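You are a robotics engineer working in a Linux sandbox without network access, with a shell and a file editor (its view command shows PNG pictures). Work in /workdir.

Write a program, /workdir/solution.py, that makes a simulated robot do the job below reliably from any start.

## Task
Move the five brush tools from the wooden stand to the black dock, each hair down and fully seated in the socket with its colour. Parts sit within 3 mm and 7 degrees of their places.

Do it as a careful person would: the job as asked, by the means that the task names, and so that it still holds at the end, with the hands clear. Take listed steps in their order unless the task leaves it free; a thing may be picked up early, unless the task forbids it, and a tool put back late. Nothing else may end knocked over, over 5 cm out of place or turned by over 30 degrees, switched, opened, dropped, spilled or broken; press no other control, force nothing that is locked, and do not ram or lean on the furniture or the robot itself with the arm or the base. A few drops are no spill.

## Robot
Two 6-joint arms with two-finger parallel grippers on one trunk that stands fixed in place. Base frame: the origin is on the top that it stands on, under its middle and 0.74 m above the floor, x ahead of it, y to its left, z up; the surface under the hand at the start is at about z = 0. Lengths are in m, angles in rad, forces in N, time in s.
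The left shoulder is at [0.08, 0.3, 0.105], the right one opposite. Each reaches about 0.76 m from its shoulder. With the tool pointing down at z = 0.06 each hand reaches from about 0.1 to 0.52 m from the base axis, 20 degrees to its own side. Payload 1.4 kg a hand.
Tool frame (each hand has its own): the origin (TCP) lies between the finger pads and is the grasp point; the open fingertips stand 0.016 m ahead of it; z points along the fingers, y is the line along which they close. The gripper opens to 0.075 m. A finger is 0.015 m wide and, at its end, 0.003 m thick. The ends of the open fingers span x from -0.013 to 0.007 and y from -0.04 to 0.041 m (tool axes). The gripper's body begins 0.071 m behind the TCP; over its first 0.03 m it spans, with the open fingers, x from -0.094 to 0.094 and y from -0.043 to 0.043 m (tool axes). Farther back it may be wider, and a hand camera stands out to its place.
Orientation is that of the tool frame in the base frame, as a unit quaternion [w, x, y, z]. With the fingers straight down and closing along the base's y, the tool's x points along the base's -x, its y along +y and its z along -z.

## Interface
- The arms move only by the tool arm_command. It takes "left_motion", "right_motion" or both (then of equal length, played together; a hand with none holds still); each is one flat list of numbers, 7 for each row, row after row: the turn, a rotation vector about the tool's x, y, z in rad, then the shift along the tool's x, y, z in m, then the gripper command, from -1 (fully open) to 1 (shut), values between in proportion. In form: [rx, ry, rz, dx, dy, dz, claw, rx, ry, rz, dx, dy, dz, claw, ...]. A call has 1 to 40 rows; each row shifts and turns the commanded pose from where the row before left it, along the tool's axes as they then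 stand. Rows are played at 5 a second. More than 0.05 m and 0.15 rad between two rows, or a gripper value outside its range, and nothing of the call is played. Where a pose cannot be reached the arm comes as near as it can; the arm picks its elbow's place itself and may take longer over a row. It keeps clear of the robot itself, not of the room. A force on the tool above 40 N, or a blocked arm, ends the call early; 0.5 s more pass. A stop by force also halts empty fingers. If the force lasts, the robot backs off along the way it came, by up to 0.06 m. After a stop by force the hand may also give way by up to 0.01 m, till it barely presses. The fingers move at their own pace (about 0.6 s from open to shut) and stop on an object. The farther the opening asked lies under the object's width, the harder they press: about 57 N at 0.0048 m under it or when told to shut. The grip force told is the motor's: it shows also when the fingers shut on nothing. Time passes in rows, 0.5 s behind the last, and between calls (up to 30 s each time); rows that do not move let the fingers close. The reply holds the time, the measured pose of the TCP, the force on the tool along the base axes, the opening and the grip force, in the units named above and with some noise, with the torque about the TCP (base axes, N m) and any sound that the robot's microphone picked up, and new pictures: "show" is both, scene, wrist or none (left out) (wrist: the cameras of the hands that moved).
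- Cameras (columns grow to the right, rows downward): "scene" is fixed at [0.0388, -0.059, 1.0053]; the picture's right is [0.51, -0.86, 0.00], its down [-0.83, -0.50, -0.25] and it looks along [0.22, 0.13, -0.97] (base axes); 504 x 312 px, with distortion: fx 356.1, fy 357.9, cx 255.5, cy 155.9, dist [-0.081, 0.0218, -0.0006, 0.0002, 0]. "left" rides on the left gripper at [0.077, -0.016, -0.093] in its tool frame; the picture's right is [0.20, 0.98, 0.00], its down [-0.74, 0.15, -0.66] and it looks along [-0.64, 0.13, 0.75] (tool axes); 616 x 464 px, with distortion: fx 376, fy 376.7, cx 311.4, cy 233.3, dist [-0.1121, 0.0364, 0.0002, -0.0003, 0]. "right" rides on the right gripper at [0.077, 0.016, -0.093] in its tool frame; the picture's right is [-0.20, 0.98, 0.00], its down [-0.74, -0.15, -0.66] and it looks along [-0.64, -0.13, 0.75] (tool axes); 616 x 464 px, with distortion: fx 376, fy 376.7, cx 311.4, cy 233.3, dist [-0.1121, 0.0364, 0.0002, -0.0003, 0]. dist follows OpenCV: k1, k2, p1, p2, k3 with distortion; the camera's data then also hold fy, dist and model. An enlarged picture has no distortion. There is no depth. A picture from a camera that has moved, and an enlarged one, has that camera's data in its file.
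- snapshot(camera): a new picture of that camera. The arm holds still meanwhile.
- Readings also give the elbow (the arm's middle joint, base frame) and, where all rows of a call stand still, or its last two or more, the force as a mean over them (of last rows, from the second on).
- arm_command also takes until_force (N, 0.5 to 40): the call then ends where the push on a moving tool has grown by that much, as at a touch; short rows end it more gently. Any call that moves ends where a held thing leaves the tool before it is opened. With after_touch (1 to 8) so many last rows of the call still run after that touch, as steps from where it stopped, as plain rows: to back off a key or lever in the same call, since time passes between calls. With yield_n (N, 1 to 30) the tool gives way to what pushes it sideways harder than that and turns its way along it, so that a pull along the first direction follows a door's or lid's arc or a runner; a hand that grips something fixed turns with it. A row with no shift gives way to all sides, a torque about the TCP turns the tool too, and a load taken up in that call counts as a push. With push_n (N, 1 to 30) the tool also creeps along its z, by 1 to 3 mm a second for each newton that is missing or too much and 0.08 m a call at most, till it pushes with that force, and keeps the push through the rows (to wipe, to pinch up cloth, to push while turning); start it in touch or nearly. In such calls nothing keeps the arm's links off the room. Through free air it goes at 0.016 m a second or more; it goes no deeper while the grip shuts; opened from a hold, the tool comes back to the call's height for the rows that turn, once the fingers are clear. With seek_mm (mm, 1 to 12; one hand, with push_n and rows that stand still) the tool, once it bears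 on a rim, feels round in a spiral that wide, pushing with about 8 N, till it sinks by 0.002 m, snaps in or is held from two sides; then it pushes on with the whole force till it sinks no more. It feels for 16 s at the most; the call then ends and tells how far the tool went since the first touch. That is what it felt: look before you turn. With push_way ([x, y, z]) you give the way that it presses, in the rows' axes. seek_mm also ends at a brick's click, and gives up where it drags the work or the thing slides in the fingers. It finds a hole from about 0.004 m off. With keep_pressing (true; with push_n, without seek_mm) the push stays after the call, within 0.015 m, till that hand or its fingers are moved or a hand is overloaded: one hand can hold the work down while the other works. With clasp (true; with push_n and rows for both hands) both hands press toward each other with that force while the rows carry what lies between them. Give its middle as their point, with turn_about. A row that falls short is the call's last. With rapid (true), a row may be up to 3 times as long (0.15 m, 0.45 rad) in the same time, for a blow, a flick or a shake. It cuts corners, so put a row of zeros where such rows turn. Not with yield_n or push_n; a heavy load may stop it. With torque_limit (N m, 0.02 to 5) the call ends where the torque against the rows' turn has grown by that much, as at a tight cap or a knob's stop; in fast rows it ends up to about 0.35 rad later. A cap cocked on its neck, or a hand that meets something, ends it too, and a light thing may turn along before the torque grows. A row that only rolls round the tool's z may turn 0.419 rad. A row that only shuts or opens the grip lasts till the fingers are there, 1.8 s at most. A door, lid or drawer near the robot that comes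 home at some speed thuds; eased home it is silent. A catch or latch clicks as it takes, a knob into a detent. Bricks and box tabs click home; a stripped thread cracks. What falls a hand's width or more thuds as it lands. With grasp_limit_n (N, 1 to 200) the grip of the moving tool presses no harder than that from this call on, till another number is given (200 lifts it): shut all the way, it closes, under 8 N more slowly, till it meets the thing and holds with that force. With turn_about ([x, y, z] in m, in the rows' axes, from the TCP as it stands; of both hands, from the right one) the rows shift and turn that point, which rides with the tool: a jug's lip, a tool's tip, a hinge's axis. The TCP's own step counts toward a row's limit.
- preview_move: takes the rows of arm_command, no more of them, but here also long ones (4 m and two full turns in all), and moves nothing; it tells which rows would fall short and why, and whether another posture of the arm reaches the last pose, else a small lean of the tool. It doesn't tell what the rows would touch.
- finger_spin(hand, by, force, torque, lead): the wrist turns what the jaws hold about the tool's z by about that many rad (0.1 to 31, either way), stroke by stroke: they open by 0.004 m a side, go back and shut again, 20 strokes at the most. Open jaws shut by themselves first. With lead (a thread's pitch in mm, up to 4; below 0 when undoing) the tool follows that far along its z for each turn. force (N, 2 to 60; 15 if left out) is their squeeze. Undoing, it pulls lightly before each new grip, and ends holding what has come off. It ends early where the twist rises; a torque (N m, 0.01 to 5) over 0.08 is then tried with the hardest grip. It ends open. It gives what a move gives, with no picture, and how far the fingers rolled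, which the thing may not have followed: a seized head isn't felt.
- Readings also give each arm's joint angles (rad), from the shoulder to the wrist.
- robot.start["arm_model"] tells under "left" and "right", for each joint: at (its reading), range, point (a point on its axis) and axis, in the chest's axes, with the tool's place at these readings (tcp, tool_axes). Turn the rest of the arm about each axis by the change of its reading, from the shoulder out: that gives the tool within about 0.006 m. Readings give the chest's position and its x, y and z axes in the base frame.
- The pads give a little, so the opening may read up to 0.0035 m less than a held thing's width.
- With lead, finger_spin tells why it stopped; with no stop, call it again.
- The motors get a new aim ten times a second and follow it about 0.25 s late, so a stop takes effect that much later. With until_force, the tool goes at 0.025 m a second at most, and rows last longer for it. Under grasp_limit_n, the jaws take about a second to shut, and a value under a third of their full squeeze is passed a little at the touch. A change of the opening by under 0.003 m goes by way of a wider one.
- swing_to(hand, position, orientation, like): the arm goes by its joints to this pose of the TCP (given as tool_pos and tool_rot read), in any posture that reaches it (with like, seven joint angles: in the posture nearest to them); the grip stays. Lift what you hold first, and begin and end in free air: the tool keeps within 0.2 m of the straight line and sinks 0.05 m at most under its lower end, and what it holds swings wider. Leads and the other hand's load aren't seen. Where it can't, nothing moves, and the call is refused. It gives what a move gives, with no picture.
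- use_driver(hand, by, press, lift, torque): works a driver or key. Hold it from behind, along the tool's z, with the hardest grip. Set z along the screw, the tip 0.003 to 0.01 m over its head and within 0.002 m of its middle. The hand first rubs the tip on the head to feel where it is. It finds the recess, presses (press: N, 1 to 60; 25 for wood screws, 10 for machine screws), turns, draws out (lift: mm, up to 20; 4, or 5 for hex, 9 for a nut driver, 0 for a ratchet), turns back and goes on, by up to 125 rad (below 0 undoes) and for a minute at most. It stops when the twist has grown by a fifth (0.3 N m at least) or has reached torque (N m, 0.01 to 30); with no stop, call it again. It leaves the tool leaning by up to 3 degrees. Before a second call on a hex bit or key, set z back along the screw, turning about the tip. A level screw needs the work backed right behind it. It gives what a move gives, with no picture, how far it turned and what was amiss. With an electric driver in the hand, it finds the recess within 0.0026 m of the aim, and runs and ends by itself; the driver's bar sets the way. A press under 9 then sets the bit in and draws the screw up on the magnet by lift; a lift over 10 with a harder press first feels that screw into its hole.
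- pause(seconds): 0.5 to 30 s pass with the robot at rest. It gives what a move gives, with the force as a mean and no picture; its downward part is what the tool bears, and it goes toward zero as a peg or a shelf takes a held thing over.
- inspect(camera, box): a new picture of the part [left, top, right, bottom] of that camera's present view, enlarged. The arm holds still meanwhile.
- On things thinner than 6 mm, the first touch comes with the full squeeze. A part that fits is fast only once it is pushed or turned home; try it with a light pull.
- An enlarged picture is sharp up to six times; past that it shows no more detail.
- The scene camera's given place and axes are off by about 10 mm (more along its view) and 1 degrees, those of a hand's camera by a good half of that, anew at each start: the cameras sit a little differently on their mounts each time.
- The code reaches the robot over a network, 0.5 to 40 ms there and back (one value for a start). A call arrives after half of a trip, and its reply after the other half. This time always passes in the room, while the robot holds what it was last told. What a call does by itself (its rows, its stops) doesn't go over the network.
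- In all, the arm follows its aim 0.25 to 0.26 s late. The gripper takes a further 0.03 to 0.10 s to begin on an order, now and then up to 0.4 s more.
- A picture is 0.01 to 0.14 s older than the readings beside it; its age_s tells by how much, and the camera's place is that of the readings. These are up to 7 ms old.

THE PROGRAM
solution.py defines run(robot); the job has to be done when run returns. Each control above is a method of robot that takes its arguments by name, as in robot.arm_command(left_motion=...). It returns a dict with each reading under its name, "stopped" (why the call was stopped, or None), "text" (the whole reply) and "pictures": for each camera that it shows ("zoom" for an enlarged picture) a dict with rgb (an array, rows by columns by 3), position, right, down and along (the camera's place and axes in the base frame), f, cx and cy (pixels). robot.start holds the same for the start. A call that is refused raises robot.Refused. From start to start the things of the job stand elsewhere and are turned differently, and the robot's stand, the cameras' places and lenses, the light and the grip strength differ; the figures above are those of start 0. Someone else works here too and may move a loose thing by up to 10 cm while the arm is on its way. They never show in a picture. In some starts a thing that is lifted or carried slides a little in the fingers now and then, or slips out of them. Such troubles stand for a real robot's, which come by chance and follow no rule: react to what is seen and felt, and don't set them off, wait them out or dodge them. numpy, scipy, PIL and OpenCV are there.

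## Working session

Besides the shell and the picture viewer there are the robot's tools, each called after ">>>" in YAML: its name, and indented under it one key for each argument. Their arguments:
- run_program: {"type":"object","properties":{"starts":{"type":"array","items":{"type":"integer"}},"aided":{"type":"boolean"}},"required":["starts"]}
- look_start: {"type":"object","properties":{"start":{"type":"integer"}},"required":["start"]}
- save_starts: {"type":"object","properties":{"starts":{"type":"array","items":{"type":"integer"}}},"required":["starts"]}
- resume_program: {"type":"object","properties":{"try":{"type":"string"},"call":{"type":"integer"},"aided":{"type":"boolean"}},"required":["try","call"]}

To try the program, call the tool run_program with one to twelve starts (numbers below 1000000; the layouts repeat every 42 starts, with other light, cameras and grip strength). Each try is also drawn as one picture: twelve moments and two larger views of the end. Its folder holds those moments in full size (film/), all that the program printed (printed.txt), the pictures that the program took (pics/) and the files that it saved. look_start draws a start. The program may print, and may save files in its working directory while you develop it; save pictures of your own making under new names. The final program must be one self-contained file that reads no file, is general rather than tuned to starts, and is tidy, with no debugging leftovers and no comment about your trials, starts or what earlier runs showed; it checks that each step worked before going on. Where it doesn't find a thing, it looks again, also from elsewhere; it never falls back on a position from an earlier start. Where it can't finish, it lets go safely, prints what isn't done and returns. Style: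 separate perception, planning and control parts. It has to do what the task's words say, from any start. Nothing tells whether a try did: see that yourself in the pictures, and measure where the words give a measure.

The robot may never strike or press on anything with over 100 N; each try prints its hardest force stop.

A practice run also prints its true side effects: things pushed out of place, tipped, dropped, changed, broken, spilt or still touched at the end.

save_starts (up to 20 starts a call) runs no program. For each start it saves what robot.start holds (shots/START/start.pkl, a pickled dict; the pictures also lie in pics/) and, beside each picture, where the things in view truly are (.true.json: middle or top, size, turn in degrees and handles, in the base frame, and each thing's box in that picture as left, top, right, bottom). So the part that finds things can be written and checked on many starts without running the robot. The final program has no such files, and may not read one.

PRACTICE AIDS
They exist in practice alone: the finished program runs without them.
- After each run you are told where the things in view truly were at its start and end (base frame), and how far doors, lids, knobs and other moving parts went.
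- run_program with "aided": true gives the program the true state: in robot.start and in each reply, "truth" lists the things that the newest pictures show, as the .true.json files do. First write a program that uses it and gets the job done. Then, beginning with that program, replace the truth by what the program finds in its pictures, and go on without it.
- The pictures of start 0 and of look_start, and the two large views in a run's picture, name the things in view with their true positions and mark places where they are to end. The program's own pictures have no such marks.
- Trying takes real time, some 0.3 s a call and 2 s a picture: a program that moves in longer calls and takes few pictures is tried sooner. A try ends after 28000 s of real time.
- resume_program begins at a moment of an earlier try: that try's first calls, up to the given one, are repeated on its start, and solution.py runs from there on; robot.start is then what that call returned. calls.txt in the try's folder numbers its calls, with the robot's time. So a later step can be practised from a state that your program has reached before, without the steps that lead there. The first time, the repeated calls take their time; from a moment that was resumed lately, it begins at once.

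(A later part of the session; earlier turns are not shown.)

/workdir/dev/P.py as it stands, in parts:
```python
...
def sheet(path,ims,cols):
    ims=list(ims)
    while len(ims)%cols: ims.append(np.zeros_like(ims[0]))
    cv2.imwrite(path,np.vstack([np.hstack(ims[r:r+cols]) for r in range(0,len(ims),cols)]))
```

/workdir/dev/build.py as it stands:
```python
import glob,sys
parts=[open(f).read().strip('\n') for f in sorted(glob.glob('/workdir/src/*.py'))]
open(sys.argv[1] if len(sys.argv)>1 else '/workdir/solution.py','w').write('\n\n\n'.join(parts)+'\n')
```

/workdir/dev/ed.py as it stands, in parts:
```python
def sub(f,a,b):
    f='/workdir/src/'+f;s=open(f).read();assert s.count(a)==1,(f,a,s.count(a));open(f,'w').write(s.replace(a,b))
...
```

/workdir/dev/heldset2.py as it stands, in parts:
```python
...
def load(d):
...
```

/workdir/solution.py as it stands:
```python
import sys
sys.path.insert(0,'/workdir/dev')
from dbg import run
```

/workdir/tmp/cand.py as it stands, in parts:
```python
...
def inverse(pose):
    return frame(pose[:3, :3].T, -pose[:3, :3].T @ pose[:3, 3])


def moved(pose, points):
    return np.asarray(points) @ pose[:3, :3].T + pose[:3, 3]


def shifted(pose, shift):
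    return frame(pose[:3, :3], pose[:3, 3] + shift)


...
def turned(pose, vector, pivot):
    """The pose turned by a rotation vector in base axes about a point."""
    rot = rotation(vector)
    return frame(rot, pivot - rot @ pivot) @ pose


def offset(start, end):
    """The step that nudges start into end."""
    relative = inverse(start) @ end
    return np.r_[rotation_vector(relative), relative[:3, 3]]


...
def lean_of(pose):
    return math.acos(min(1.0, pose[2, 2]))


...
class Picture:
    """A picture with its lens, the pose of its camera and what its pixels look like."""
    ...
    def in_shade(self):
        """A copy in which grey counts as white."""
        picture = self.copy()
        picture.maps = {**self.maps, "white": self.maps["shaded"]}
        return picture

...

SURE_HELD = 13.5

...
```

```bash
cd /workdir/dev && python build.py && cp ../solution.py ../tmp/solution_063.py && rm -rf ../tmp/src_063 && cp -r ../src ../tmp/src_063; cd ..; grep -v "play . 0 z" runs/063_start6021/dbg.txt | head -32 | cut -c1-150; echo; grep -v "play . 0 z" runs/063_start6025/dbg.txt | grep -n "SETBACK" ; grep -v "play . 0 z" runs/063_start6025/dbg.txt | awk '/CARRY/{buf=""} {buf=buf"\n"$0} /slid far/{if(!p){print buf;p=1;next}} p{print; if(++n>125) exit}' | cut -c1-170
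```

```text
[0 0] SURVEY stand
[0 0] OVERVIEWS
[0 0] LOOK_AT left 0
[1 3]     play r 12 z 0.2502 lag [-0.1 -0.   0.   0.8 -1.2  0.2] [0.4, 0.4, -1.2] 0.0752 
[2 7]     play l 17 z 0.3437 lag [-0.3 -0.  -0.  -0.3  0.7 -1.1] [-0.4, 1.3, -0.5] 0.0752 
[3 7]   mount 0.86 [-0.3  0.3  0.2  0.4  7.  -7.2]
[3 7]   table 0.09 [0.226, 0.106] -82
[3 7] LOOK_AT right 0
[4 12]     play l 20 z 0.2502 lag [ 0.1  0.3 -0.2 -0.4 -1.7  0.2] [-0.3, -0.1, -0.9] 0.0752 
[5 17]     play r 22 z 0.3446 lag [ 0.3 -0.1 -0.   0.2  0.9 -0.3] [0.0, -0.7, -0.1] 0.0752 
[6 17]   mount 0.79 [ 0.1 -0.2  0.5 -6.2 -1.5 -2.4]
[6 17]   table 0.04 [0.208, -0.005] -92
[7 23]     play r 23 z 0.2497 lag [ 0.  -0.   0.1 -0.   0.3 -0.3] [-1.2, 0.1, -0.8] 0.0752 
[8 23]   table 0.70 [0.187, 0.193] -86
[8 23] LOOK_AT left 0
[9 28]     play l 18 z 0.1963 lag [ 0.1 -0.3  0.3 -0.4  0.1 -0.4] [0.2, -0.1, 0.5] 0.0752 
[10 28]   mount 0.96 [-0.2  0.2  0.2  0.6  7.1 -7.3]
[10 28]   table 0.66 [0.211, 0.184] -88
[10 28]   fixture 0.91 203 [ 1.2  0.   0.3 -2.5  0.1  1.7]
[10 28]   blocks {'yellow': (0, 35), 'red': (1, 80), 'green': (2, 60), 'blue': (4, 130)}
[10 28]   fixture 0.85 338 [ 0.1  0.1  0.   0.1 -0.1  0.1]
[10 28]   blocks {'yellow': (0, 35), 'red': (1, 80), 'green': (2, 60), 'blue': (4, 130)}
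[10 28]   fixture 0.86 338 [ 0. -0. -0. -0. -0. -0.]
[10 28]   blocks {'yellow': (0, 35), 'red': (1, 80), 'green': (2, 60), 'blue': (4, 130)}
[10 28]   fixture 0.85 338 [ 0. -0.  0. -0.  0.  0.]
[10 28] LOOK_AT left 1
[12 41]     play l 44 z 0.2126 lag [ 0.2  0.  -0.2 -0.5 -0.3 -1. ] [0.8, 0.1, 1.0] 0.0752 
[13 41]   table 0.81 [0.205, 0.193] -87
[13 41]   fixture 0.79 187 [-1.4 -1.9 -0.4  3.7 -1.6 -7.7]
[13 41]   blocks {'yellow': (0, 35), 'red': (1, 81), 'green': (2, 61), 'blue': (4, 129)}
[13 41]   fixture 0.78 262 [-0.8  0.2  0.1  0.2 -0.3  3.8]
[13 41]   blocks {'yellow': (0, 35), 'red': (1, 80), 'green': (2, 61), 'blue': (4, 130)}

119:[44 82] SETBACK in sight : the red brush has slid far in the fingers
143:[55 103] SETBACK in push_home : something is in the hand's way
169:[68 121] SETBACK in push_home : something is in the hand's way
180:[72 131] SETBACK in sight : the red brush has slid far in the fingers

[31 58] CARRY
[31 58] COME_TO red
[32 63]     play r 11 z 0.1637 lag [-0.1  0.2 -0.3 -0.6  0.  -0.3] [-0.8, -0.8, -1.0] 0.0401 
[32 63] SIGHT_BLOCK red
[32 63] SIGHT stand
[33 63]   fixture 0.97 346 [ 0.1  0.2 -0.   1.1  1.6 -0.9]
[33 63]   block red 1.00 50 [ 0.   0.   0.2  0.   0.  -0.1]
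[34 64]     play r 2 z 0.1649 lag [ 0.4 -0.   0.  -0.4 -0.4  0.6] [-1.1, -2.1, -1.9] 0.0401 
[35 66]     play r 2 z 0.1293 lag [ 0.1  0.1  0.2 -0.7 -0.3  0.4] [-0.6, 0.1, 0.1] 0.0401 {'until_force': 15.0}
[35 66]   settled [-0.7 -0.3  0.4] 0.3
[35 66] SIGHT_BLOCK red
[35 66] SIGHT stand
[36 66]   fixture 0.84 255 [-0.   0.1 -0.1 -0.1 -0.1  0.1]
[36 66]   block red 0.92 72 [ 0.   0.  -0.1  0.1 -0.  -0.1]
[36 66] GRASP red
[37 70]     play r 2 z 0.1035 lag [ 0.2  0.  -0.2 -0.7  0.  -0.4] [1.3, 0.6, 1.3] 0.0401 {'until_force': 15.0}
[37 70]   settled [-0.8  0.1 -0.5] 0.3
[38 71]     play r 3 z 0.1035 lag [ 0.2  0.  -0.2 -0.7  0.1 -0.4] [0.0, 0.0, -0.1] 0.0272 
[39 73]     play r 7 z 0.1770 lag [ 0.3  0.4 -0.2 -1.1  0.  -1.6] [-1.1, 0.1, -1.1] 0.0272 
[39 73] PLACE
[39 73] THREAD
[40 78]     play r 20 z 0.1834 lag [ 0.1  0.1  0.2  0.3 -0.   0.4] [0.4, 0.2, 0.8] 0.0272 
[40 78] SIGHT dock
[41 78]   held [-0.1  0.5  0.2 -0.3 -0.3 -0.1] lean 0.6 [([0.276, -0.136, 0.152], 0)]
[41 78]   fixture 0.96 102 [-0.1  0.  -0.  -1.1 -0.4 -0. ]
[42 79]     play r 1 z 0.1757 lag [-0.1 -0.  -0.3  0.1 -0.2 -0. ] [0.4, 0.0, 0.6] 0.0271 
[42 79]   settled [ 0.2 -0.2 -0. ] 0.3
[43 82]     play r 4 z 0.1209 lag [-0.1 -0.2 -0.3 -0.2  0.4  0.6] [0.2, -0.2, 0.9] 0.0269 {'until_force': 15.0}
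[43 82] LEAVE_SEATED
[43 82] PUSH_HOME
[43 82] SIGHT dock
[44 82]   held [-0.2 25.6  0.4  1.4  0.1 12.9] lean 25.4 [([0.275, -0.124, 0.071], 0)]
[44 82] SETBACK in sight : the red brush has slid far in the fingers
[44 82] TAKE_BACK
[45 87]     play r 6 z 0.1896 lag [-0.1 -0.1 -0.1  0.2  0.8 -0.1] [-1.4, -1.1, -1.2] 0.0269 {'until_force': 30.0}
[46 90]     play l 3 z 0.2496 lag [-0.1 -0.2 -0.1  1.8  0.1 -0.3] [0.1, 1.3, 0.9] 0.075 
[46 90] SET_DOWN
[46 90] REFUGE (np.float64(1.1591024053615293), Seat(fixture='stand', index=0, yaw=np.float64(1.8325957145940461)))
[46 90] PLACE
[46 90] THREAD
[47 95]     play r 18 z 0.1909 lag [ 0.2  0.5 -0.2 -1.  -0.6 -1.6] [1.5, 3.0, 1.3] 0.0269 
[47 95] SIGHT stand
[48 95]   held [ 0.1  0.  -0.   0.7  0.  -0.5] lean 0.7 [([0.179, 0.171, 0.144], 24)]
[48 95]   fixture 0.89 58 [ 0.1  0.2 -0.2 -0.4  0.5  0.5]
[49 96]     play r 1 z 0.1847 lag [ 0.2  0.2 -0.3 -0.6 -1.  -1.2] [-0.5, -1.1, -1.1] 0.0269 
[50 96]     play r 1 z 0.1866 lag [ 0.   0.3 -0.3 -0.5 -0.1 -0.1] [-0.3, 1.8, 0.9] 0.0269 
[50 96]   settled [-0.4  0.6  0.6] 0.2
[51 99]     play r 4 z 0.1369 lag [-0.2 -2.4  1.3  6.   6.6  6. ] [2.1, 2.0, 0.8] 0.0269 {'until_force': 15.0}
[51 99] LEAVE_SEATED
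[51 99] PUSH_HOME
[51 99] SIGHT stand
[52 99]   held [ 0.2  0.1 -0.2 -0.1  0.1  0. ] lean 2.4 [([0.208, 0.198, 0.093], 28)]
[52 99]   fixture 0.96 110 [-0.2  0.2  0.5 -1.5 -2.2 -0.2]
[53 100]     play r 1 z 0.1367 lag [ 0.1 -4.3  1.9 10.8 10.9  9.6] [2.8, 0.6, 1.5] 0.0269 
[53 100]   settled [8.7 7.1 6.7] 2.9
[55 103]     play r 5 z 0.1321 lag [0. 0. 0. 0. 0. 0.] [0.4, 1.3, 1.5] 0.0269 {'until_force': 15.0}
[55 103] SETBACK in push_home : something is in the hand's way
[55 103] TAKE_BACK
[56 106]     play r 5 z 0.1835 lag [-0.3  1.1 -0.3 -2.1 -1.6 -4.4] [0.6, -2.5, -1.3] 0.0269 {'until_force': 30.0}
[57 109]     play l 3 z 0.2498 lag [-0.2 -0.3 -0.3  1.1  0.  -0.1] [0.3, 0.9, 1.1] 0.075 
[57 109] SET_DOWN
[57 109] REFUGE (np.float64(1.1599191325076588), Seat(fixture='stand', index=1, yaw=np.float64(1.8325957145940461)))
[57 109] PLACE
[57 109] THREAD
[58 111]     play r 7 z 0.1899 lag [-0.3  1.  -0.4 -2.  -2.3 -2.9] [0.1, 0.4, 0.3] 0.0269 
[58 111] SIGHT stand
[59 111]   held [ 0.1  0.   0.2  0.1  0.  -0.1] lean 1.0 [([0.21, 0.104, 0.144], 24)]
[59 111]   fixture 0.96 122 [ 0.1  0.1  0.1 -0.3  0.9  0.7]
[60 112]     play r 1 z 0.1819 lag [ 0.1  1.  -0.1 -2.1 -2.4 -3.7] [-0.9, -1.3, -0.7] 0.0269 
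[61 113]     play r 1 z 0.1845 lag [-0.2  1.  -0.2 -2.6 -1.6 -3.9] [0.5, -2.1, -1.7] 0.0269 
[62 114]     play r 1 z 0.1854 lag [-0.4  1.1 -0.2 -3.2 -0.9 -4. ] [-0.8, -0.6, -1.4] 0.0269 
[63 114]     play r 1 z 0.1856 lag [-0.4  1.4 -0.4 -2.8 -1.  -4.1] [0.4, 0.7, -1.0] 0.0269 
[63 114]   settled [-0.1 -0.2 -0.3] 0.3
[64 117]     play r 4 z 0.1374 lag [-0.3 -2.5  0.7  5.   6.9  6.5] [1.2, 0.7, 2.1] 0.0269 {'until_force': 15.0}
[64 117] LEAVE_SEATED
[64 117] PUSH_HOME
[64 117] SIGHT stand
[65 117]   held [ 0.1 -0.1 -0.1  0.1  0.1 -0. ] lean 2.7 [([0.24, 0.132, 0.095], 28)]
[65 117]   fixture 0.86 130 [-0.3 -0.2  0.2 -0.5 -2.3 -0.9]
[66 118]     play r 1 z 0.1377 lag [-0.2 -4.7  1.3  9.6 11.7 10.6] [3.3, 2.3, 2.8] 0.0269 
[66 118]   settled [8.  8.  7.8] 3.2
[68 121]     play r 5 z 0.1319 lag [0. 0. 0. 0. 0. 0.] [-0.7, -1.5, 2.9] 0.0269 {'until_force': 15.0}
[68 121] SETBACK in push_home : something is in the hand's way
[68 121] TAKE_BACK
[69 124]     play r 5 z 0.1814 lag [-0.   1.8 -0.6 -2.2 -1.7 -6.1] [-0.1, -2.6, -1.7] 0.0269 {'until_force': 30.0}
[70 127]     play l 3 z 0.2497 lag [-0.  -0.3  0.   0.6  0.3 -0.2] [-0.7, -0.8, -1.1] 0.075 
[70 127] SET_DOWN
[70 127] REFUGE (np.float64(1.5593860655698082), Seat(fixture='dock', index=0, yaw=3.141592653589793))
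[70 127] PLACE
[70 127] THREAD
[71 131]     play r 17 z 0.1911 lag [-1.3  1.5  0.7  1.  -1.6 -0.9] [0.6, 0.5, -0.6] 0.0269 
[71 131] SIGHT dock
[72 131]   held [  0.2 -24.3   0.5   8.2  -0.1   6. ] lean 23.1 [([0.275, -0.124, 0.146], 24)]
[72 131] SETBACK in sight : the red brush has slid far in the fingers
[72 131] TAKE_BACK
[73 134]     play r 2 z 0.1911 lag [-1.   1.3  0.6  0.5 -1.  -1.4] [0.2, 0.4, -1.0] 0.0269 {'until_force': 30.0}
[74 138]     play l 3 z 0.2496 lag [-0.1 -0.2  0.1  0.4  0.4 -0.3] [0.0, -0.2, 0.5] 0.075 
[74 138] SET_DOWN
[74 138] REFUGE (np.float64(1.30291228314255), Seat(fixture='dock', index=0, yaw=3.141592653589793))
[74 138] PLACE
[74 138] THREAD
[75 140]     play r 8 z 0.1999 lag [-1.2  1.5  0.   1.5 -0.2 -0.8] [-0.2, -0.5, -1.7] 0.0269 
[75 140] SIGHT dock
[76 140]   held [ 0.2 -0.1  0.2  0.2  0.1 -0.1] lean 1.0 [([0.275, -0.139, 0.15], 0)]
[76 140]   fixture 0.99 68 [-0.   0.1  0.1 -0.9 -0.1  0.3]
[77 141]     play r 1 z 0.1923 lag [-1.5  1.5 -0.2  0.8 -0.4 -1.3] [-0.1, -0.1, -0.6] 0.0269 
[78 142]     play r 1 z 0.1939 lag [-1.3  1.6 -0.1  0.8 -1.4 -1.3] [0.5, -0.3, 0.6] 0.0269 
[79 142]     play r 1 z 0.1945 lag [-1.4  1.3 -0.   0.8 -1.  -1.2] [0.9, -1.0, 0.0] 0.0269 
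[79 142]   settled [-0.2  0.2  0. ] 0.2
[80 145]     play r 4 z 0.1370 lag [-1.2  1.4  0.1 -1.7 -2.3 -1.3] [0.7, 0.3, 0.1] 0.0269 {'until_force': 15.0}
[80 145] LEAVE_SEATED
[80 145] PUSH_HOME
[80 145] SIGHT dock
[81 145]   held [ 0.1  0.5  0.3  0.1 -0.  -0.3] lean 2.3 [([0.272, -0.129, 0.087], 1)]
[81 145]   fixture 0.87 115 [-0.   0.  -0.2 -0.3 -0.3 -0.6]
[82 146]     play r 1 z 0.1376 lag [-1.2  1.5 -0.  -0.9 -2.7 -2.1] [0.6, 0.7, 0.1] 0.0269 
[83 147]     play r 1 z 0.1384 lag [-1.5  1.7  0.  -0.9 -3.  -2. ] [0.8, 1.0, 0.3] 0.0269 
[84 148]     play r 1 z 0.1383 lag [-1.5  1.7 -0.  -1.2 -2.4 -2.3] [1.4, 0.8, 0.6] 0.0269 
[84 148]   settled [-0.4  0.3 -0.4] 0.2
[85 149]     play r 5 z 0.1212 lag [-1.4  1.6 -0.  -0.7 -2.6 -0.5] [1.4, 0.0, 4.8] 0.0269 {'until_force': 15.0}
[86 150]     play r 1 z 0.1212 lag [-0.6  0.7 -0.   1.  -0.2  0.4] [-0.6, -0.8, 2.3] 0.0269 
[87 151]     play r 3 z 0.1192 lag [-1.3  1.  -0.1  0.  -1.5 -1.3] [-0.5, -0.5, 0.9] 0.0389 
[88 152]     play r 2 z 0.1323 lag [-0.8  1.1  0.1 -0.7 -1.9 -1.2] [-0.7, -0.3, 0.4] 0.0389 
[88 152] SIGHT_BLOCK red
[88 152] SIGHT dock
[89 152]   fixture 0.85 161 [-0.   0.1 -0.1 -0.   0.7 -0.9]
[89 152]   block red 0.84 50 [-0.2  0.2  1.1 -0.2 -0.1  0.1]
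[89 152] MOVE ('green', 'right', 1, 20, 'dock', 2)
[89 152] CARRY
[89 152] COME_TO green
[90 158]     play r 6 z 0.1599 lag [-1.3  1.1 -0.2 -1.7 -3.5 -3.5] [-0.8, -1.7, -0.6] 0.0479 
[90 158] SIGHT_BLOCK green
[90 158] SIGHT stand
[91 158]   fixture 0.86 257 [-0.1 -0.1  0.1  0.5  0.6 -1. ]
[91 158]   block green 0.99 51 [-0.  -0.   0.6  0.   0.   0. ]
[92 159]     play r 2 z 0.1556 lag [-1.1  1.3 -0.2 -1.7 -3.  -4.5] [-1.5, -2.1, -1.8] 0.0479 
[93 161]     play r 2 z 0.1233 lag [-1.4  1.8 -0.3 -2.  -2.6 -4.9] [0.1, 1.1, 0.5] 0.0479 {'until_force': 15.0}
[94 162]     play r 1 z 0.1278 lag [-1.5  1.5 -0.3 -2.  -3.1 -4.6] [1.5, 0.7, 0.9] 0.0479 
[94 162]   settled [-0.6 -1.5 -1.3] 0.6
[94 162] SIGHT_BLOCK green
[94 162] SIGHT stand
[95 162]   fixture 0.86 221 [ 0.1  0.1  0.1 -1.  -1.   0.7]
[95 162]   block green 0.97 77 [ 0. -0.  0.  0. -0.  0.]
[95 162] GRASP green
[96 164]     play r 2 z 0.0995 lag [-1.2  1.5 -0.  -2.  -3.9 -3.9] [-0.1, 0.6, 1.1] 0.0479 {'until_force': 15.0}
[97 164]     play r 1 z 0.1010 lag [-1.3  1.5 -0.1 -2.9 -3.5 -5.6] [0.4, -0.5, -0.3] 0.0479 
[98 165]     play r 1 z 0.1040 lag [-1.6  1.3 -0.3 -2.5 -2.8 -4.7] [-0.4, -2.0, -0.8] 0.0479 
[98 165]   settled [-0.   0.4 -0.1] 0.4
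[99 166]     play r 3 z 0.1043 lag [-1.2  1.3 -0.2 -2.2 -2.7 -4.4] [1.1, 1.5, 2.9] 0.0351 
[100 168]     play r 7 z 0.1744 lag [-0.9  1.4 -0.2 -1.  -2.4 -4.5] [-1.4, -1.3, -1.2] 0.0351 
[100 168] PLACE
[100 168] THREAD
[101 173]     play r 21 z 0.1852 lag [ 1.3  1.  -1.2  1.7 -2.1  2.1] [-0.3, -0.1, 0.3] 0.0351 
[101 173] SIGHT dock
[102 173]   held [ 0.1 -1.5  0.4  1.3 -0.1  2.6] lean 1.5 [([0.221, -0.242, 0.149], 1)]
[102 173]   fixture 0.98 388 [ 0.1 -0.3 -0.1  1.2  0.4  0.1]
[103 175]     play r 2 z 0.1793 lag [ 1.3  1.4 -0.9  0.9 -2.6  0.4] [-0.8, -0.5, -0.3] 0.0351 
[104 175]     play r 1 z 0.1797 lag [ 1.2  1.5 -0.9  2.1 -1.9  0.8] [0.6, -0.1, 0.5] 0.0351 
[104 175]   settled [ 0.7 -0.5  0.4] 0.6
```

```bash
cd /workdir/dev; cat t_held6.py | head -50; cat heldset2.py | head -40; ls -t t_held* | head -3; ls -la ../tmp/*held*
```

```text
from t_held4 import *
R=pickle.load(open('/workdir/tmp/h4.pkl','rb'))
def job2(i):
    s=S[i];rng=np.random.default_rng(i);true=R[i][0];d=rng.uniform(0.008,0.028);a=rng.normal()*0.25;tn=rng.normal()*0.12
    g=turned(shifted(true,d*(rotation([0,a,0])@true[:3,2])),(0,tn,0),np.zeros(3));LOG.clear()
    pose=P.locate_held(pic(s),s['c'],np.eye(4),g,[]);return i,g,true,[LOG[0]]+LOG[2::2]
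if __name__=='__main__':
    I=[i for i,r in enumerate(R) if r[1][0][0]<14.5];print(len(I),flush=True)
    with Pool(2) as p: A=p.map(job,I,2);B=p.map(job2,range(0,950,8),2)
    pickle.dump((I,A,B),open('/workdir/tmp/h6.pkl','wb'))
from P import *
import os
from multiprocessing import Pool
def load(d):
    out=[]
    try: H=pickle.load(open(d+'/held.pkl','rb'));R=pickle.load(open(d+'/rec.pkl','rb'))
    except Exception: return out
    gains={a:colour_gains(R[0][2]['pictures'][a]['rgb']) for a in MOUNTS}
    for h in H:
        if len(h)!=6: continue
        n,c,mount,tool,guess,G=h
        r=R[n][2]
        if 'pictures' not in r or len(r['pictures'])!=1: continue
        (side,data),=r['pictures'].items();t=[x for x in r.get('truth',[]) if x['name'].startswith(c)]
        if not t: continue
        op=next(R[k][2][side+'_opening'] for k in range(n,-1,-1) if side+'_opening' in R[k][2])
        data={k:v for k,v in data.items()};data['rgb']=np.uint8(np.clip(data['rgb']*gains[side],0,255))
        out.append(dict(run=d.split('/')[-1],n=n,c=c,mount=mount,tool=tool,guess=guess,data=data,tilt=t[0]['tilt'],centre=np.array(t[0]['centre']),op=op))
    return out
if __name__=='__main__':
    ds=[d for d in sorted(glob.glob('/workdir/runs/*')) if os.path.exists(d+'/held.pkl') and int(d.split('/')[-1][:3])>=25]
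    S=sum(Pool(4).map(load,ds),[]);print(len(ds),len(S));pickle.dump(S,open('/workdir/tmp/held2.pkl','wb'))
    for s in S:
        b=s['tool']@s['guess'];e=(s['centre']-moved(b,(0,0,-.011)))@s['tool'][:3,:3]*1e3;dl=s['tilt']-np.degrees(lean_of(b))
        if np.linalg.norm(e)>11 or abs(dl)>12: print(s['run'],s['n'],s['c'],e.round(0),'%.0f'%dl)
t_held7.py
t_held6.py
t_held5.py
-rw-r--r-- 1 agent agent  64382280 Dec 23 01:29 ../tmp/held.pkl
-rw-r--r-- 1 agent agent 817380643 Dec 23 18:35 ../tmp/held2.pkl
-rw-r--r-- 1 agent agent 822530598 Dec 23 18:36 ../tmp/held3.pkl
-rw-r--r-- 1 agent agent    191751 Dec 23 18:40 ../tmp/held3r.pkl
```

```bash
cd /workdir/dev; cat > t_held8.py <<'E'
from heldset2 import *
import P
def job(s):
    p=Picture(s['data'],s['mount']).in_shade();g=s['guess'];c=s['c'];tool=np.eye(4)
    match=functools.partial(match_held,p,c,tool,[])
    def f(o):
        b=s['tool']@o[1];return '%.1f t%+.0f d%.0f e%.0f'%(o[0],np.degrees(offset(tool,o[1]@inverse(g))[1]),gap(g,o[1])[0]*1e3,abs(np.degrees(lean_of(b))-s['tilt']))
    first=match(g);out=[f(first)]
    if first[0]<16:
        slid,pads=shifted(g,-0.014*g[:3,2]),np.array([0,0,0.01])
        seeds=[match(turned(slid,t*tool[:3,1],pads),SLID,6)[1] for t in np.linspace(-0.9,0.9,5)]
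        out+=[f(match(x)) for x in seeds]
    return s['run'],s['n'],c,s['tilt'],out
if __name__=='__main__':
    S=[s for s in load('/workdir/runs/063_start6025') if s['c']=='red']
    for r in Pool(2).map(job,S): print(*r[:4],' | '.join(r[4]))
    sheet('/workdir/tmp/v.png',[cv2.resize(s['data']['rgb'][:,:,::-1],None,fx=0.6,fy=0.6) for s in S[:8]],4)
E
time python t_held8.py
```

```text
063_start6025 41 red 0 18.1 t+0 d0 e1
063_start6025 44 red 0 9.5 t-2 d1 e2 | 11.6 t-46 d23 e46 | 9.7 t-43 d22 e43 | 14.3 t-18 d22 e18 | 14.0 t+26 d13 e25 | 11.3 t+49 d20 e49
063_start6025 48 red 24 14.4 t-0 d1 e23 | 13.7 t-52 d14 e27 | 19.7 t-24 d11 e0 | 19.7 t-24 d11 e0 | 12.4 t+23 d4 e1 | 12.2 t+45 d17 e21
063_start6025 52 red 28 14.3 t+0 d0 e26 | 13.5 t-47 d17 e22 | 18.5 t-24 d12 e1 | 18.5 t-24 d12 e1 | 12.9 t+23 d11 e8 | 12.5 t+39 d14 e9
063_start6025 59 red 24 14.3 t+0 d0 e23 | 13.7 t-52 d15 e27 | 19.3 t-24 d11 e1 | 19.2 t-24 d12 e1 | 12.9 t+22 d4 e1 | 12.8 t+40 d11 e17
063_start6025 65 red 28 14.5 t-0 d0 e25 | 14.0 t-45 d17 e20 | 18.7 t-24 d12 e1 | 18.7 t-24 d12 e1 | 12.7 t+22 d4 e8 | 13.5 t+62 d12 e31
063_start6025 72 red 24 12.9 t-0 d0 e22 | 17.2 t-24 d12 e1 | 17.5 t-24 d12 e1 | 17.2 t-24 d11 e1 | 11.6 t+23 d4 e0 | 11.2 t+43 d15 e21
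063_start6025 76 red 0 19.0 t-0 d0 e1
063_start6025 81 red 1 16.3 t+0 d1 e1
real	0m7.803s
user	0m14.166s
sys	0m0.794s
```

View /workdir/tmp/v.png

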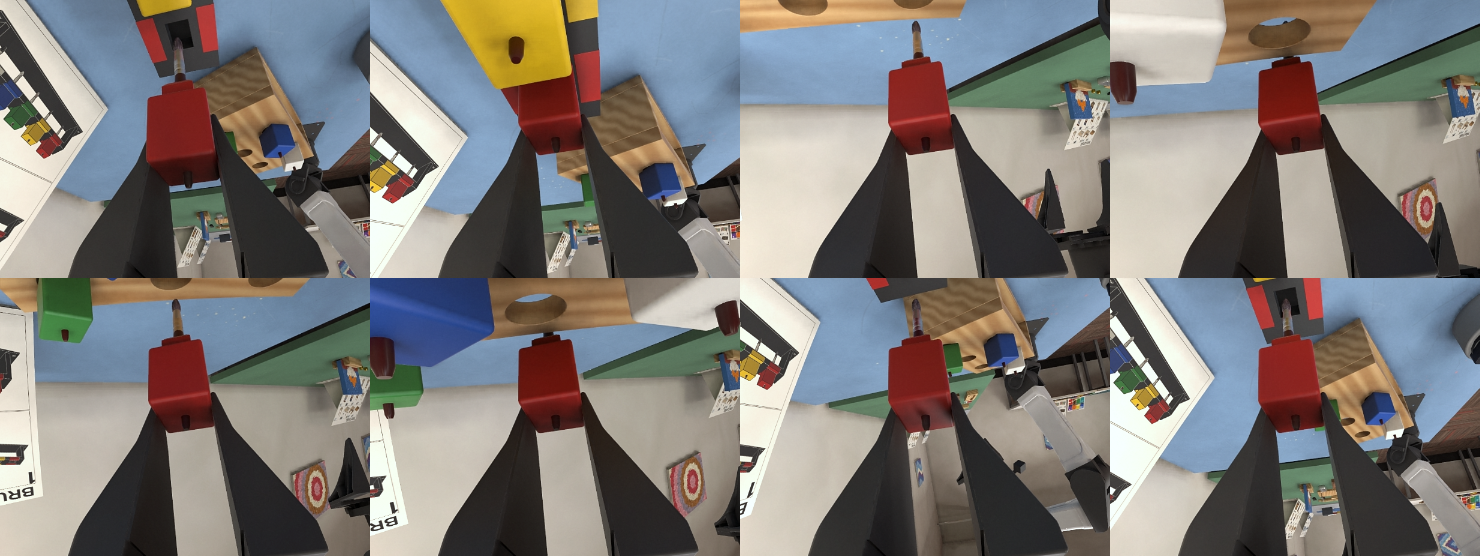

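```bash
cd /workdir/dev; cat t_held4.py; cat t_held7.py
```

```text
from P import *
import P
from multiprocessing import Pool
cv2.setNumThreads(1)
S=pickle.load(open('/workdir/tmp/held3.pkl','rb'));OLD=pickle.load(open('/workdir/tmp/held3r.pkl','rb'))
def pic(s): return hand_picture(s['data'],np.eye(4),s['mount'],s['op'])
mh=P.match_held;LOG=[]
def spy(*a,**k):
    r=mh(*a,**k);LOG.append(r);return r
P.match_held=spy
def job(i):
    s=S[i];LOG.clear();pose=P.locate_held(pic(s),s['c'],np.eye(4),s['guess'],[]);return pose,[LOG[0]]+LOG[2::2]
if __name__=='__main__':
    t=time.time();R=Pool(2).map(job,range(len(S)),4);pickle.dump(R,open('/workdir/tmp/h4.pkl','wb'));print(time.time()-t,'wide',sum(len(r[1])>1 for r in R))
    ln=lambda s,p:np.degrees(lean_of(s['tool']@p))
    for s,(pose,r) in zip(S,R):
        b=max(r[1:],key=lambda x:x[0]) if r[1:] else (0,0)
        if b[0]>r[0][0]+2.3: print(s['run'],s['n'],s['c'],'local %.1f lead %.1f'%(r[0][0],b[0]-r[0][0]),'lean true',s['tilt'],'loc %.0f oth %.0f'%(ln(s,r[0][1]),ln(s,b[1])),((moved(b[1],BLOCK_MIDDLE)-moved(s['guess'],BLOCK_MIDDLE))*1e3).round())
    E=np.array([(abs(ln(s,o[0])-s['tilt']),abs(ln(s,r[0])-s['tilt'])) for s,o,r in zip(S,OLD,R) if s['c']=='white' and s['run']!='7039']);print(len(E),E.mean(0),np.percentile(E,[50,90,95,99],axis=0).T)
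from t_held4 import *
I,A,B=pickle.load(open('/workdir/tmp/h6.pkl','rb'));tip=lambda q:moved(q,(0,0,-BRUSH_DROP));ln=lambda s,p:np.degrees(lean_of(s['tool']@p))
def pick(r,g,a,b): return max([r[0]]+[(x-a-b*gap(g,q)[1],q) for x,q in r[1:]],key=lambda o:o[0])[1]
for a,b in((4.5,0),(2,4.5),(1.5,4.5),(1,6),(2.5,4),(3,3)):
    print(a,b,'synthetic bad',sum(np.linalg.norm(tip(pick(r,g,a,b))-tip(t))>0.004 for i,g,t,r in B))
    for i,(_,r) in zip(I,A):
        s=S[i];q=pick(r,s['guess'],a,b)
        if q is not r[0][1] and s['run']!='7039': print('    ',s['run'],s['n'],s['c'],'%.1f'%r[0][0],'lean true',s['tilt'],'loc %.0f oth %.0f'%(ln(s,r[0][1]),ln(s,q)),((moved(q,BLOCK_MIDDLE)-moved(s['guess'],BLOCK_MIDDLE))*1e3).round())
```

```bash
cd /workdir/dev; cat > t_held9.py <<'E'
from t_held4 import *
R=pickle.load(open('/workdir/tmp/h4.pkl','rb'));P.SURE_HELD=16.0
ln=lambda s,p:np.degrees(lean_of(s['tool']@p))
if __name__=='__main__':
    sc=np.array([r[1][0][0] for r in R]);print(np.percentile(sc,[5,10,25,50,75]),[(t,int((sc<t).sum())) for t in (13.5,14.5,15,15.5,16)],flush=True)
    I=[i for i,x in enumerate(sc) if 13.3<x<16.0]
    with Pool(2) as p: A=p.map(job,I,2)
    leads=[]
    for i,(pose,r) in zip(I,A):
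        s=S[i]
        if len(r)<2: continue
        b=max(r[1:],key=lambda x:x[0]);lead=b[0]-r[0][0]-3-2*gap(s['guess'],b[1])[1];leads.append(lead)
        if lead>-1: print(s['run'],s['n'],s['c'],'local %.1f over %.1f'%(r[0][0],lead),'lean true',s['tilt'],'loc %.0f oth %.0f'%(ln(s,r[0][1]),ln(s,b[1])),((moved(b[1],BLOCK_MIDDLE)-moved(s['guess'],BLOCK_MIDDLE))*1e3).round())
    print(len(leads),np.percentile(leads,[50,90,99,100]))
E
time timeout 420 python t_held9.py
```

```text
[11.09 13.18 14.71 15.8  16.75] [(13.5, 117), (14.5, 209), (15, 288), (15.5, 395), (16, 533)]
real	7m0.022s
user	0m0.521s
sys	0m1.026s
```

```bash
cd /workdir/dev; pkill -f t_held9; free -g | head -2; cat > t_held9.py <<'E'
from t_held4 import *
R=pickle.load(open('/workdir/tmp/h4.pkl','rb'));P.SURE_HELD=16.0
ln=lambda s,p:np.degrees(lean_of(s['tool']@p))
sc=np.array([r[1][0][0] for r in R]);I=[i for i,x in enumerate(sc) if 14.3<x<15.2][int(sys.argv[1])::2];t=time.time();leads=[]
for i in I:
    if time.time()-t>130: break
    pose,r=job(i);s=S[i]
    if len(r)<2: continue
    b=max(r[1:],key=lambda x:x[0]);lead=b[0]-r[0][0]-3-2*gap(s['guess'],b[1])[1];leads.append(lead)
    if lead>-1: print(s['run'],s['n'],s['c'],'local %.1f over %.1f'%(r[0][0],lead),'lean true',s['tilt'],'loc %.0f oth %.0f'%(ln(s,r[0][1]),ln(s,b[1])),flush=True)
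print(len(I),len(leads),np.percentile(leads,[50,90,100]),time.time()-t)
E
export OMP_NUM_THREADS=1 OPENBLAS_NUM_THREADS=1; (timeout 170 python t_held9.py 0 & timeout 170 python t_held9.py 1; wait)
```

```text
               total        used        free      shared  buff/cache   available
Mem:               3           0           3           0           0           3
69 58 [-2.94 -2.71 -1.57] 131.1529505252838
69 58 [-2.98 -2.52 -1.99] 131.47189235687256
```

```bash
cd /workdir/dev && python - <<'E'
from ed import sub
sub('d_finding.py','SURE_HELD = 13.5','SURE_HELD = 15.0')
E
python build.py /workdir/tmp/cand.py && python /tmp/unused.py; python build.py && cp ../solution.py ../tmp/solution_064.py && rm -rf ../tmp/src_064 && cp -r ../src ../tmp/src_064; cd .. && python -c "import solution; print('ok')"; diff tmp/solution_062.py solution.py | wc -l
```

```text
unused ['_', 'run', '__add__']
2192 lines; over 120: 34 max 133
[(2155, '        print(f"Trying again: {setback}")'), (2175, '        print(f"Not seated in the dock: {\', \'.join(left)}" if left else "All five brushes are seated in their sockets.")')]
ok
83
```

>>> run_program:
  starts: [6031,6032,6033,6034,6035,6036,6037,6038,6039,6040,6041,6042]

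```text
start 6031: the program ran to its end; ended at 264 s after 153 calls; force stops 0; side effects: none; picture: runs/064_start6031/film.png
truly, at the start (base frame, m): yellow brush tool middle [0.398, 0.177, 0.071], turned -65.0 degrees; blue brush tool middle [0.316, 0.078, 0.071], turned -150.0 degrees; red brush tool middle [0.385, 0.103, 0.071], turned -20.0 degrees; white brush tool middle [0.329, 0.151, 0.071], turned -120.0 degrees; green brush tool middle [0.372, 0.029, 0.071], turned -40.0 degrees; drying stand middle [0.354, 0.109, 0.041], turned -100.0 degrees; leaflet middle [0.607, -0.105, 0.133], turned -75.0 degrees
truly, at the end (base frame, m): yellow brush tool middle [0.275, -0.132, 0.071], turned -90.0 degrees; blue brush tool middle [0.275, -0.248, 0.071], turned -89.0 degrees; red brush tool middle [0.275, -0.074, 0.071], turned -90.0 degrees; white brush tool middle [0.275, -0.306, 0.071], turned -90.0 degrees; green brush tool middle [0.275, -0.19, 0.071], turned -90.0 degrees; drying stand middle [0.354, 0.109, 0.041], turned -100.0 degrees
All five brushes are seated in their sockets.

start 6032: the program ran to its end; ended at 466 s after 239 calls; force stops 0; side effects: none; picture: runs/064_start6032/film.png
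truly, at the start (base frame, m): yellow brush tool middle [0.249, 0.142, 0.071], turned -66.0 degrees; blue brush tool middle [0.165, 0.044, 0.071], turned -151.0 degrees; red brush tool middle [0.235, 0.068, 0.071], turned -21.0 degrees; white brush tool middle [0.179, 0.118, 0.071], turned -121.0 degrees; green brush tool middle [0.22, -0.005, 0.071], turned -41.0 degrees; leaflet middle [0.551, -0.144, 0.133], turned -70.0 degrees; drying stand middle [0.203, 0.075, 0.041], turned -101.0 degrees
truly, at the end (base frame, m): yellow brush tool middle [0.325, -0.132, 0.071], turned -90.0 degrees; blue brush tool middle [0.325, -0.248, 0.071], turned 90.0 degrees; red brush tool middle [0.325, -0.074, 0.071], turned -90.0 degrees; white brush tool middle [0.325, -0.306, 0.071], turned 90.0 degrees; green brush tool middle [0.325, -0.19, 0.071], turned -90.0 degrees; drying stand middle [0.203, 0.074, 0.041], turned -101.0 degrees
Trying again: the blue brush has slipped out of the fingers
All five brushes are seated in their sockets.

start 6033: the program ran to its end; ended at 236 s after 125 calls; force stops 0; side effects: none; picture: runs/064_start6033/film.png
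truly, at the start (base frame, m): yellow brush tool middle [0.365, 0.209, 0.071], turned -26.0 degrees; blue brush tool middle [0.364, 0.08, 0.071], turned -111.0 degrees; red brush tool middle [0.402, 0.144, 0.071], turned 19.0 degrees; white brush tool middle [0.328, 0.145, 0.071], turned -81.0 degrees; green brush tool middle [0.438, 0.078, 0.071], turned -1.0 degrees; drying stand middle [0.374, 0.128, 0.041], turned -61.0 degrees; leaflet middle [0.658, -0.08, 0.133], turned -85.0 degrees
truly, at the end (base frame, m): yellow brush tool middle [0.325, -0.132, 0.071], turned -90.0 degrees; blue brush tool middle [0.325, -0.248, 0.071], turned -90.0 degrees; red brush tool middle [0.325, -0.074, 0.071], turned -91.0 degrees; white brush tool middle [0.325, -0.306, 0.071], turned -91.0 degrees; green brush tool middle [0.325, -0.19, 0.071], turned -89.0 degrees; drying stand middle [0.374, 0.128, 0.041], turned -61.0 degrees
All five brushes are seated in their sockets.

start 6034: the program ran to its end; ended at 259 s after 146 calls; force stops 0; side effects: none; picture: runs/064_start6034/film.png
truly, at the start (base frame, m): yellow brush tool middle [0.363, 0.231, 0.071], turned -46.0 degrees; blue brush tool middle [0.317, 0.11, 0.071], turned -131.0 degrees; red brush tool middle [0.375, 0.157, 0.071], turned -1.0 degrees; white brush tool middle [0.305, 0.184, 0.071], turned -101.0 degrees; green brush tool middle [0.386, 0.083, 0.071], turned -21.0 degrees; drying stand middle [0.343, 0.152, 0.041], turned -81.0 degrees; leaflet middle [0.647, -0.172, 0.133], turned -95.0 degrees
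truly, at the end (base frame, m): yellow brush tool middle [0.325, -0.132, 0.071], turned -90.0 degrees; blue brush tool middle [0.325, -0.248, 0.071], turned -89.0 degrees; red brush tool middle [0.325, -0.074, 0.071], turned -90.0 degrees; white brush tool middle [0.325, -0.306, 0.071], turned -89.0 degrees; green brush tool middle [0.325, -0.19, 0.071], turned -90.0 degrees; drying stand middle [0.343, 0.152, 0.041], turned -81.0 degrees
All five brushes are seated in their sockets.

start 6035: the program ran to its end; ended at 266 s after 147 calls; force stops 0; side effects: none; picture: runs/064_start6035/film.png
truly, at the start (base frame, m): yellow brush tool middle [0.392, 0.233, 0.071], turned -63.0 degrees; blue brush tool middle [0.313, 0.131, 0.071], turned -148.0 degrees; red brush tool middle [0.382, 0.159, 0.071], turned -18.0 degrees; white brush tool middle [0.324, 0.205, 0.071], turned -118.0 degrees; green brush tool middle [0.371, 0.085, 0.071], turned -38.0 degrees; drying stand middle [0.35, 0.163, 0.041], turned -98.0 degrees; leaflet middle [0.571, -0.028, 0.133], turned -92.0 degrees
truly, at the end (base frame, m): yellow brush tool middle [0.275, -0.132, 0.071], turned -90.0 degrees; blue brush tool middle [0.275, -0.248, 0.071], turned -90.0 degrees; red brush tool middle [0.275, -0.074, 0.071], turned -90.0 degrees; white brush tool middle [0.275, -0.306, 0.071], turned 90.0 degrees; green brush tool middle [0.275, -0.19, 0.071], turned -90.0 degrees; drying stand middle [0.35, 0.163, 0.041], turned -98.0 degrees
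Trying again: the blue brush has slid far in the fingers
All five brushes are seated in their sockets.

start 6036: the program ran to its end; ended at 278 s after 169 calls; force stops 0; side effects: none; picture: runs/064_start6036/film.png
truly, at the start (base frame, m): yellow brush tool middle [0.409, 0.243, 0.071], turned -79.0 degrees; blue brush tool middle [0.305, 0.167, 0.071], turned -164.0 degrees; red brush tool middle [0.378, 0.175, 0.071], turned -34.0 degrees; white brush tool middle [0.335, 0.235, 0.071], turned -134.0 degrees; green brush tool middle [0.348, 0.106, 0.071], turned -54.0 degrees; drying stand middle [0.349, 0.188, 0.041], turned -114.0 degrees; leaflet middle [0.638, -0.174, 0.133], turned -89.0 degrees
truly, at the end (base frame, m): yellow brush tool middle [0.325, -0.132, 0.071], turned -91.0 degrees; blue brush tool middle [0.325, -0.248, 0.071], turned 90.0 degrees; red brush tool middle [0.325, -0.074, 0.071], turned -91.0 degrees; white brush tool middle [0.325, -0.306, 0.071], turned 90.0 degrees; green brush tool middle [0.325, -0.19, 0.071], turned -90.0 degrees; drying stand middle [0.349, 0.188, 0.041], turned -114.0 degrees
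All five brushes are seated in their sockets.

start 6037: the program ran to its end; ended at 317 s after 168 calls; force stops 0; side effects: none; picture: runs/064_start6037/film.png
truly, at the start (base frame, m): yellow brush tool middle [0.38, 0.208, 0.071], turned -53.0 degrees; blue brush tool middle [0.321, 0.093, 0.071], turned -138.0 degrees; red brush tool middle [0.383, 0.133, 0.071], turned -8.0 degrees; white brush tool middle [0.318, 0.168, 0.071], turned -108.0 degrees; green brush tool middle [0.386, 0.058, 0.071], turned -28.0 degrees; leaflet middle [0.473, -0.222, 0.133], turned -92.0 degrees; drying stand middle [0.351, 0.132, 0.041], turned -88.0 degrees
truly, at the end (base frame, m): yellow brush tool middle [0.275, -0.182, 0.071], turned -91.0 degrees; blue brush tool middle [0.275, -0.298, 0.071], turned 90.0 degrees; red brush tool middle [0.275, -0.124, 0.071], turned -91.0 degrees; white brush tool middle [0.275, -0.356, 0.071], turned -90.0 degrees; green brush tool middle [0.275, -0.24, 0.071], turned -90.0 degrees; leaflet middle [0.473, -0.222, 0.133], turned -92.0 degrees; drying stand middle [0.351, 0.132, 0.041], turned -88.0 degrees
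All five brushes are seated in their sockets.

start 6038: the program ran to its end; ended at 772 s after 290 calls; force stops 0; side effects: none; picture: runs/064_start6038/film.png
truly, at the start (base frame, m): yellow brush tool middle [0.203, 0.174, 0.071], turned -32.0 degrees; blue brush tool middle [0.189, 0.046, 0.071], turned -117.0 degrees; red brush tool middle [0.233, 0.105, 0.071], turned 13.0 degrees; white brush tool middle [0.159, 0.115, 0.071], turned -87.0 degrees; green brush tool middle [0.263, 0.036, 0.071], turned -7.0 degrees; leaflet middle [0.464, -0.185, 0.133], turned -77.0 degrees; drying stand middle [0.204, 0.093, 0.041], turned -67.0 degrees
truly, at the end (base frame, m): blue brush tool middle [0.275, -0.298, 0.071], turned 90.0 degrees; red brush tool middle [0.275, -0.124, 0.071], turned 90.0 degrees; white brush tool middle [0.275, -0.356, 0.071], turned 90.0 degrees; green brush tool middle [0.275, -0.24, 0.071], turned 90.0 degrees; leaflet middle [0.464, -0.185, 0.133], turned -77.0 degrees; drying stand middle [0.204, 0.093, 0.041], turned -67.0 degrees
Trying again: the yellow brush has slipped out of the fingers
Trying again: the red brush has slipped out of the fingers
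Not seated in the dock: yellow

start 6039: the program ran to its end; ended at 392 s after 186 calls; force stops 0; side effects: none; picture: runs/064_start6039/film.png
truly, at the start (base frame, m): yellow brush tool middle [0.285, 0.063, 0.071], turned -94.0 degrees; blue brush tool middle [0.164, 0.015, 0.071], turned -179.0 degrees; red brush tool middle [0.238, 0.005, 0.071], turned -49.0 degrees; white brush tool middle [0.211, 0.074, 0.071], turned -149.0 degrees; green brush tool middle [0.191, -0.054, 0.071], turned -69.0 degrees; leaflet middle [0.648, -0.229, 0.133], turned -106.0 degrees; drying stand middle [0.213, 0.025, 0.041], turned -129.0 degrees
truly, at the end (base frame, m): yellow brush tool middle [0.325, -0.182, 0.071], turned -89.0 degrees; blue brush tool middle [0.11, -0.3, 0.014], turned -139.0 degrees; red brush tool middle [0.325, -0.124, 0.071], turned -90.0 degrees; white brush tool middle [0.325, -0.356, 0.071], turned 90.0 degrees; green brush tool middle [0.325, -0.24, 0.071], turned -90.0 degrees; drying stand middle [0.213, 0.025, 0.041], turned -129.0 degrees
Trying again: the blue brush has slipped out of the fingers
Not seated in the dock: blue

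start 6040: the program ran to its end; ended at 458 s after 222 calls; force stops 0; side effects: none; picture: runs/064_start6040/film.png
truly, at the start (base frame, m): yellow brush tool middle [0.311, 0.112, 0.071], turned -35.0 degrees; blue brush tool middle [0.288, -0.016, 0.071], turned -120.0 degrees; red brush tool middle [0.336, 0.041, 0.071], turned 10.0 degrees; white brush tool middle [0.263, 0.055, 0.071], turned -90.0 degrees; green brush tool middle [0.361, -0.03, 0.071], turned -10.0 degrees; leaflet middle [0.607, -0.274, 0.133], turned -86.0 degrees; drying stand middle [0.306, 0.03, 0.041], turned -70.0 degrees
truly, at the end (base frame, m): yellow brush tool middle [0.325, -0.232, 0.071], turned -89.0 degrees; blue brush tool middle [0.325, -0.348, 0.071], turned 90.0 degrees; red brush tool middle [0.325, -0.174, 0.071], turned 90.0 degrees; white brush tool middle [0.325, -0.406, 0.071], turned 90.0 degrees; green brush tool middle [0.325, -0.29, 0.071], turned 90.0 degrees
Trying again: the yellow brush has slipped out of the fingers
Trying again: the yellow brush has slipped out of the fingers
All five brushes are seated in their sockets.

start 6041: the program ran to its end; ended at 238 s after 138 calls; force stops 0; side effects: none; picture: runs/064_start6041/film.png
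truly, at the start (base frame, m): yellow brush tool middle [0.39, 0.159, 0.071], turned -60.0 degrees; blue brush tool middle [0.317, 0.052, 0.071], turned -145.0 degrees; red brush tool middle [0.384, 0.084, 0.071], turned -15.0 degrees; white brush tool middle [0.323, 0.127, 0.071], turned -115.0 degrees; green brush tool middle [0.378, 0.009, 0.071], turned -35.0 degrees; drying stand middle [0.352, 0.087, 0.041], turned -95.0 degrees; leaflet middle [0.592, -0.066, 0.133], turned -106.0 degrees
truly, at the end (base frame, m): yellow brush tool middle [0.325, -0.232, 0.071], turned -90.0 degrees; blue brush tool middle [0.325, -0.348, 0.071], turned 90.0 degrees; red brush tool middle [0.325, -0.174, 0.071], turned -89.0 degrees; white brush tool middle [0.325, -0.406, 0.071], turned 90.0 degrees; green brush tool middle [0.325, -0.29, 0.071], turned -90.0 degrees; drying stand middle [0.352, 0.087, 0.041], turned -95.0 degrees
All five brushes are seated in their sockets.

start 6042: the program ran to its end; ended at 207 s after 122 calls; force stops 0; side effects: none; picture: runs/064_start6042/film.png
truly, at the start (base frame, m): yellow brush tool middle [0.246, 0.07, 0.071], turned -79.0 degrees; blue brush tool middle [0.141, -0.006, 0.071], turned -164.0 degrees; red brush tool middle [0.215, 0.002, 0.071], turned -34.0 degrees; white brush tool middle [0.172, 0.062, 0.071], turned -134.0 degrees; green brush tool middle [0.184, -0.067, 0.071], turned -54.0 degrees; leaflet middle [0.547, -0.227, 0.133], turned -85.0 degrees; drying stand middle [0.186, 0.015, 0.041], turned -114.0 degrees
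truly, at the end (base frame, m): yellow brush tool middle [0.275, -0.182, 0.071], turned -90.0 degrees; blue brush tool middle [0.275, -0.298, 0.071], turned 89.0 degrees; red brush tool middle [0.275, -0.124, 0.071], turned -90.0 degrees; white brush tool middle [0.275, -0.356, 0.071], turned 89.0 degrees; green brush tool middle [0.275, -0.24, 0.071], turned -90.0 degrees; leaflet middle [0.547, -0.227, 0.133], turned -85.0 degrees
All five brushes are seated in their sockets.
```

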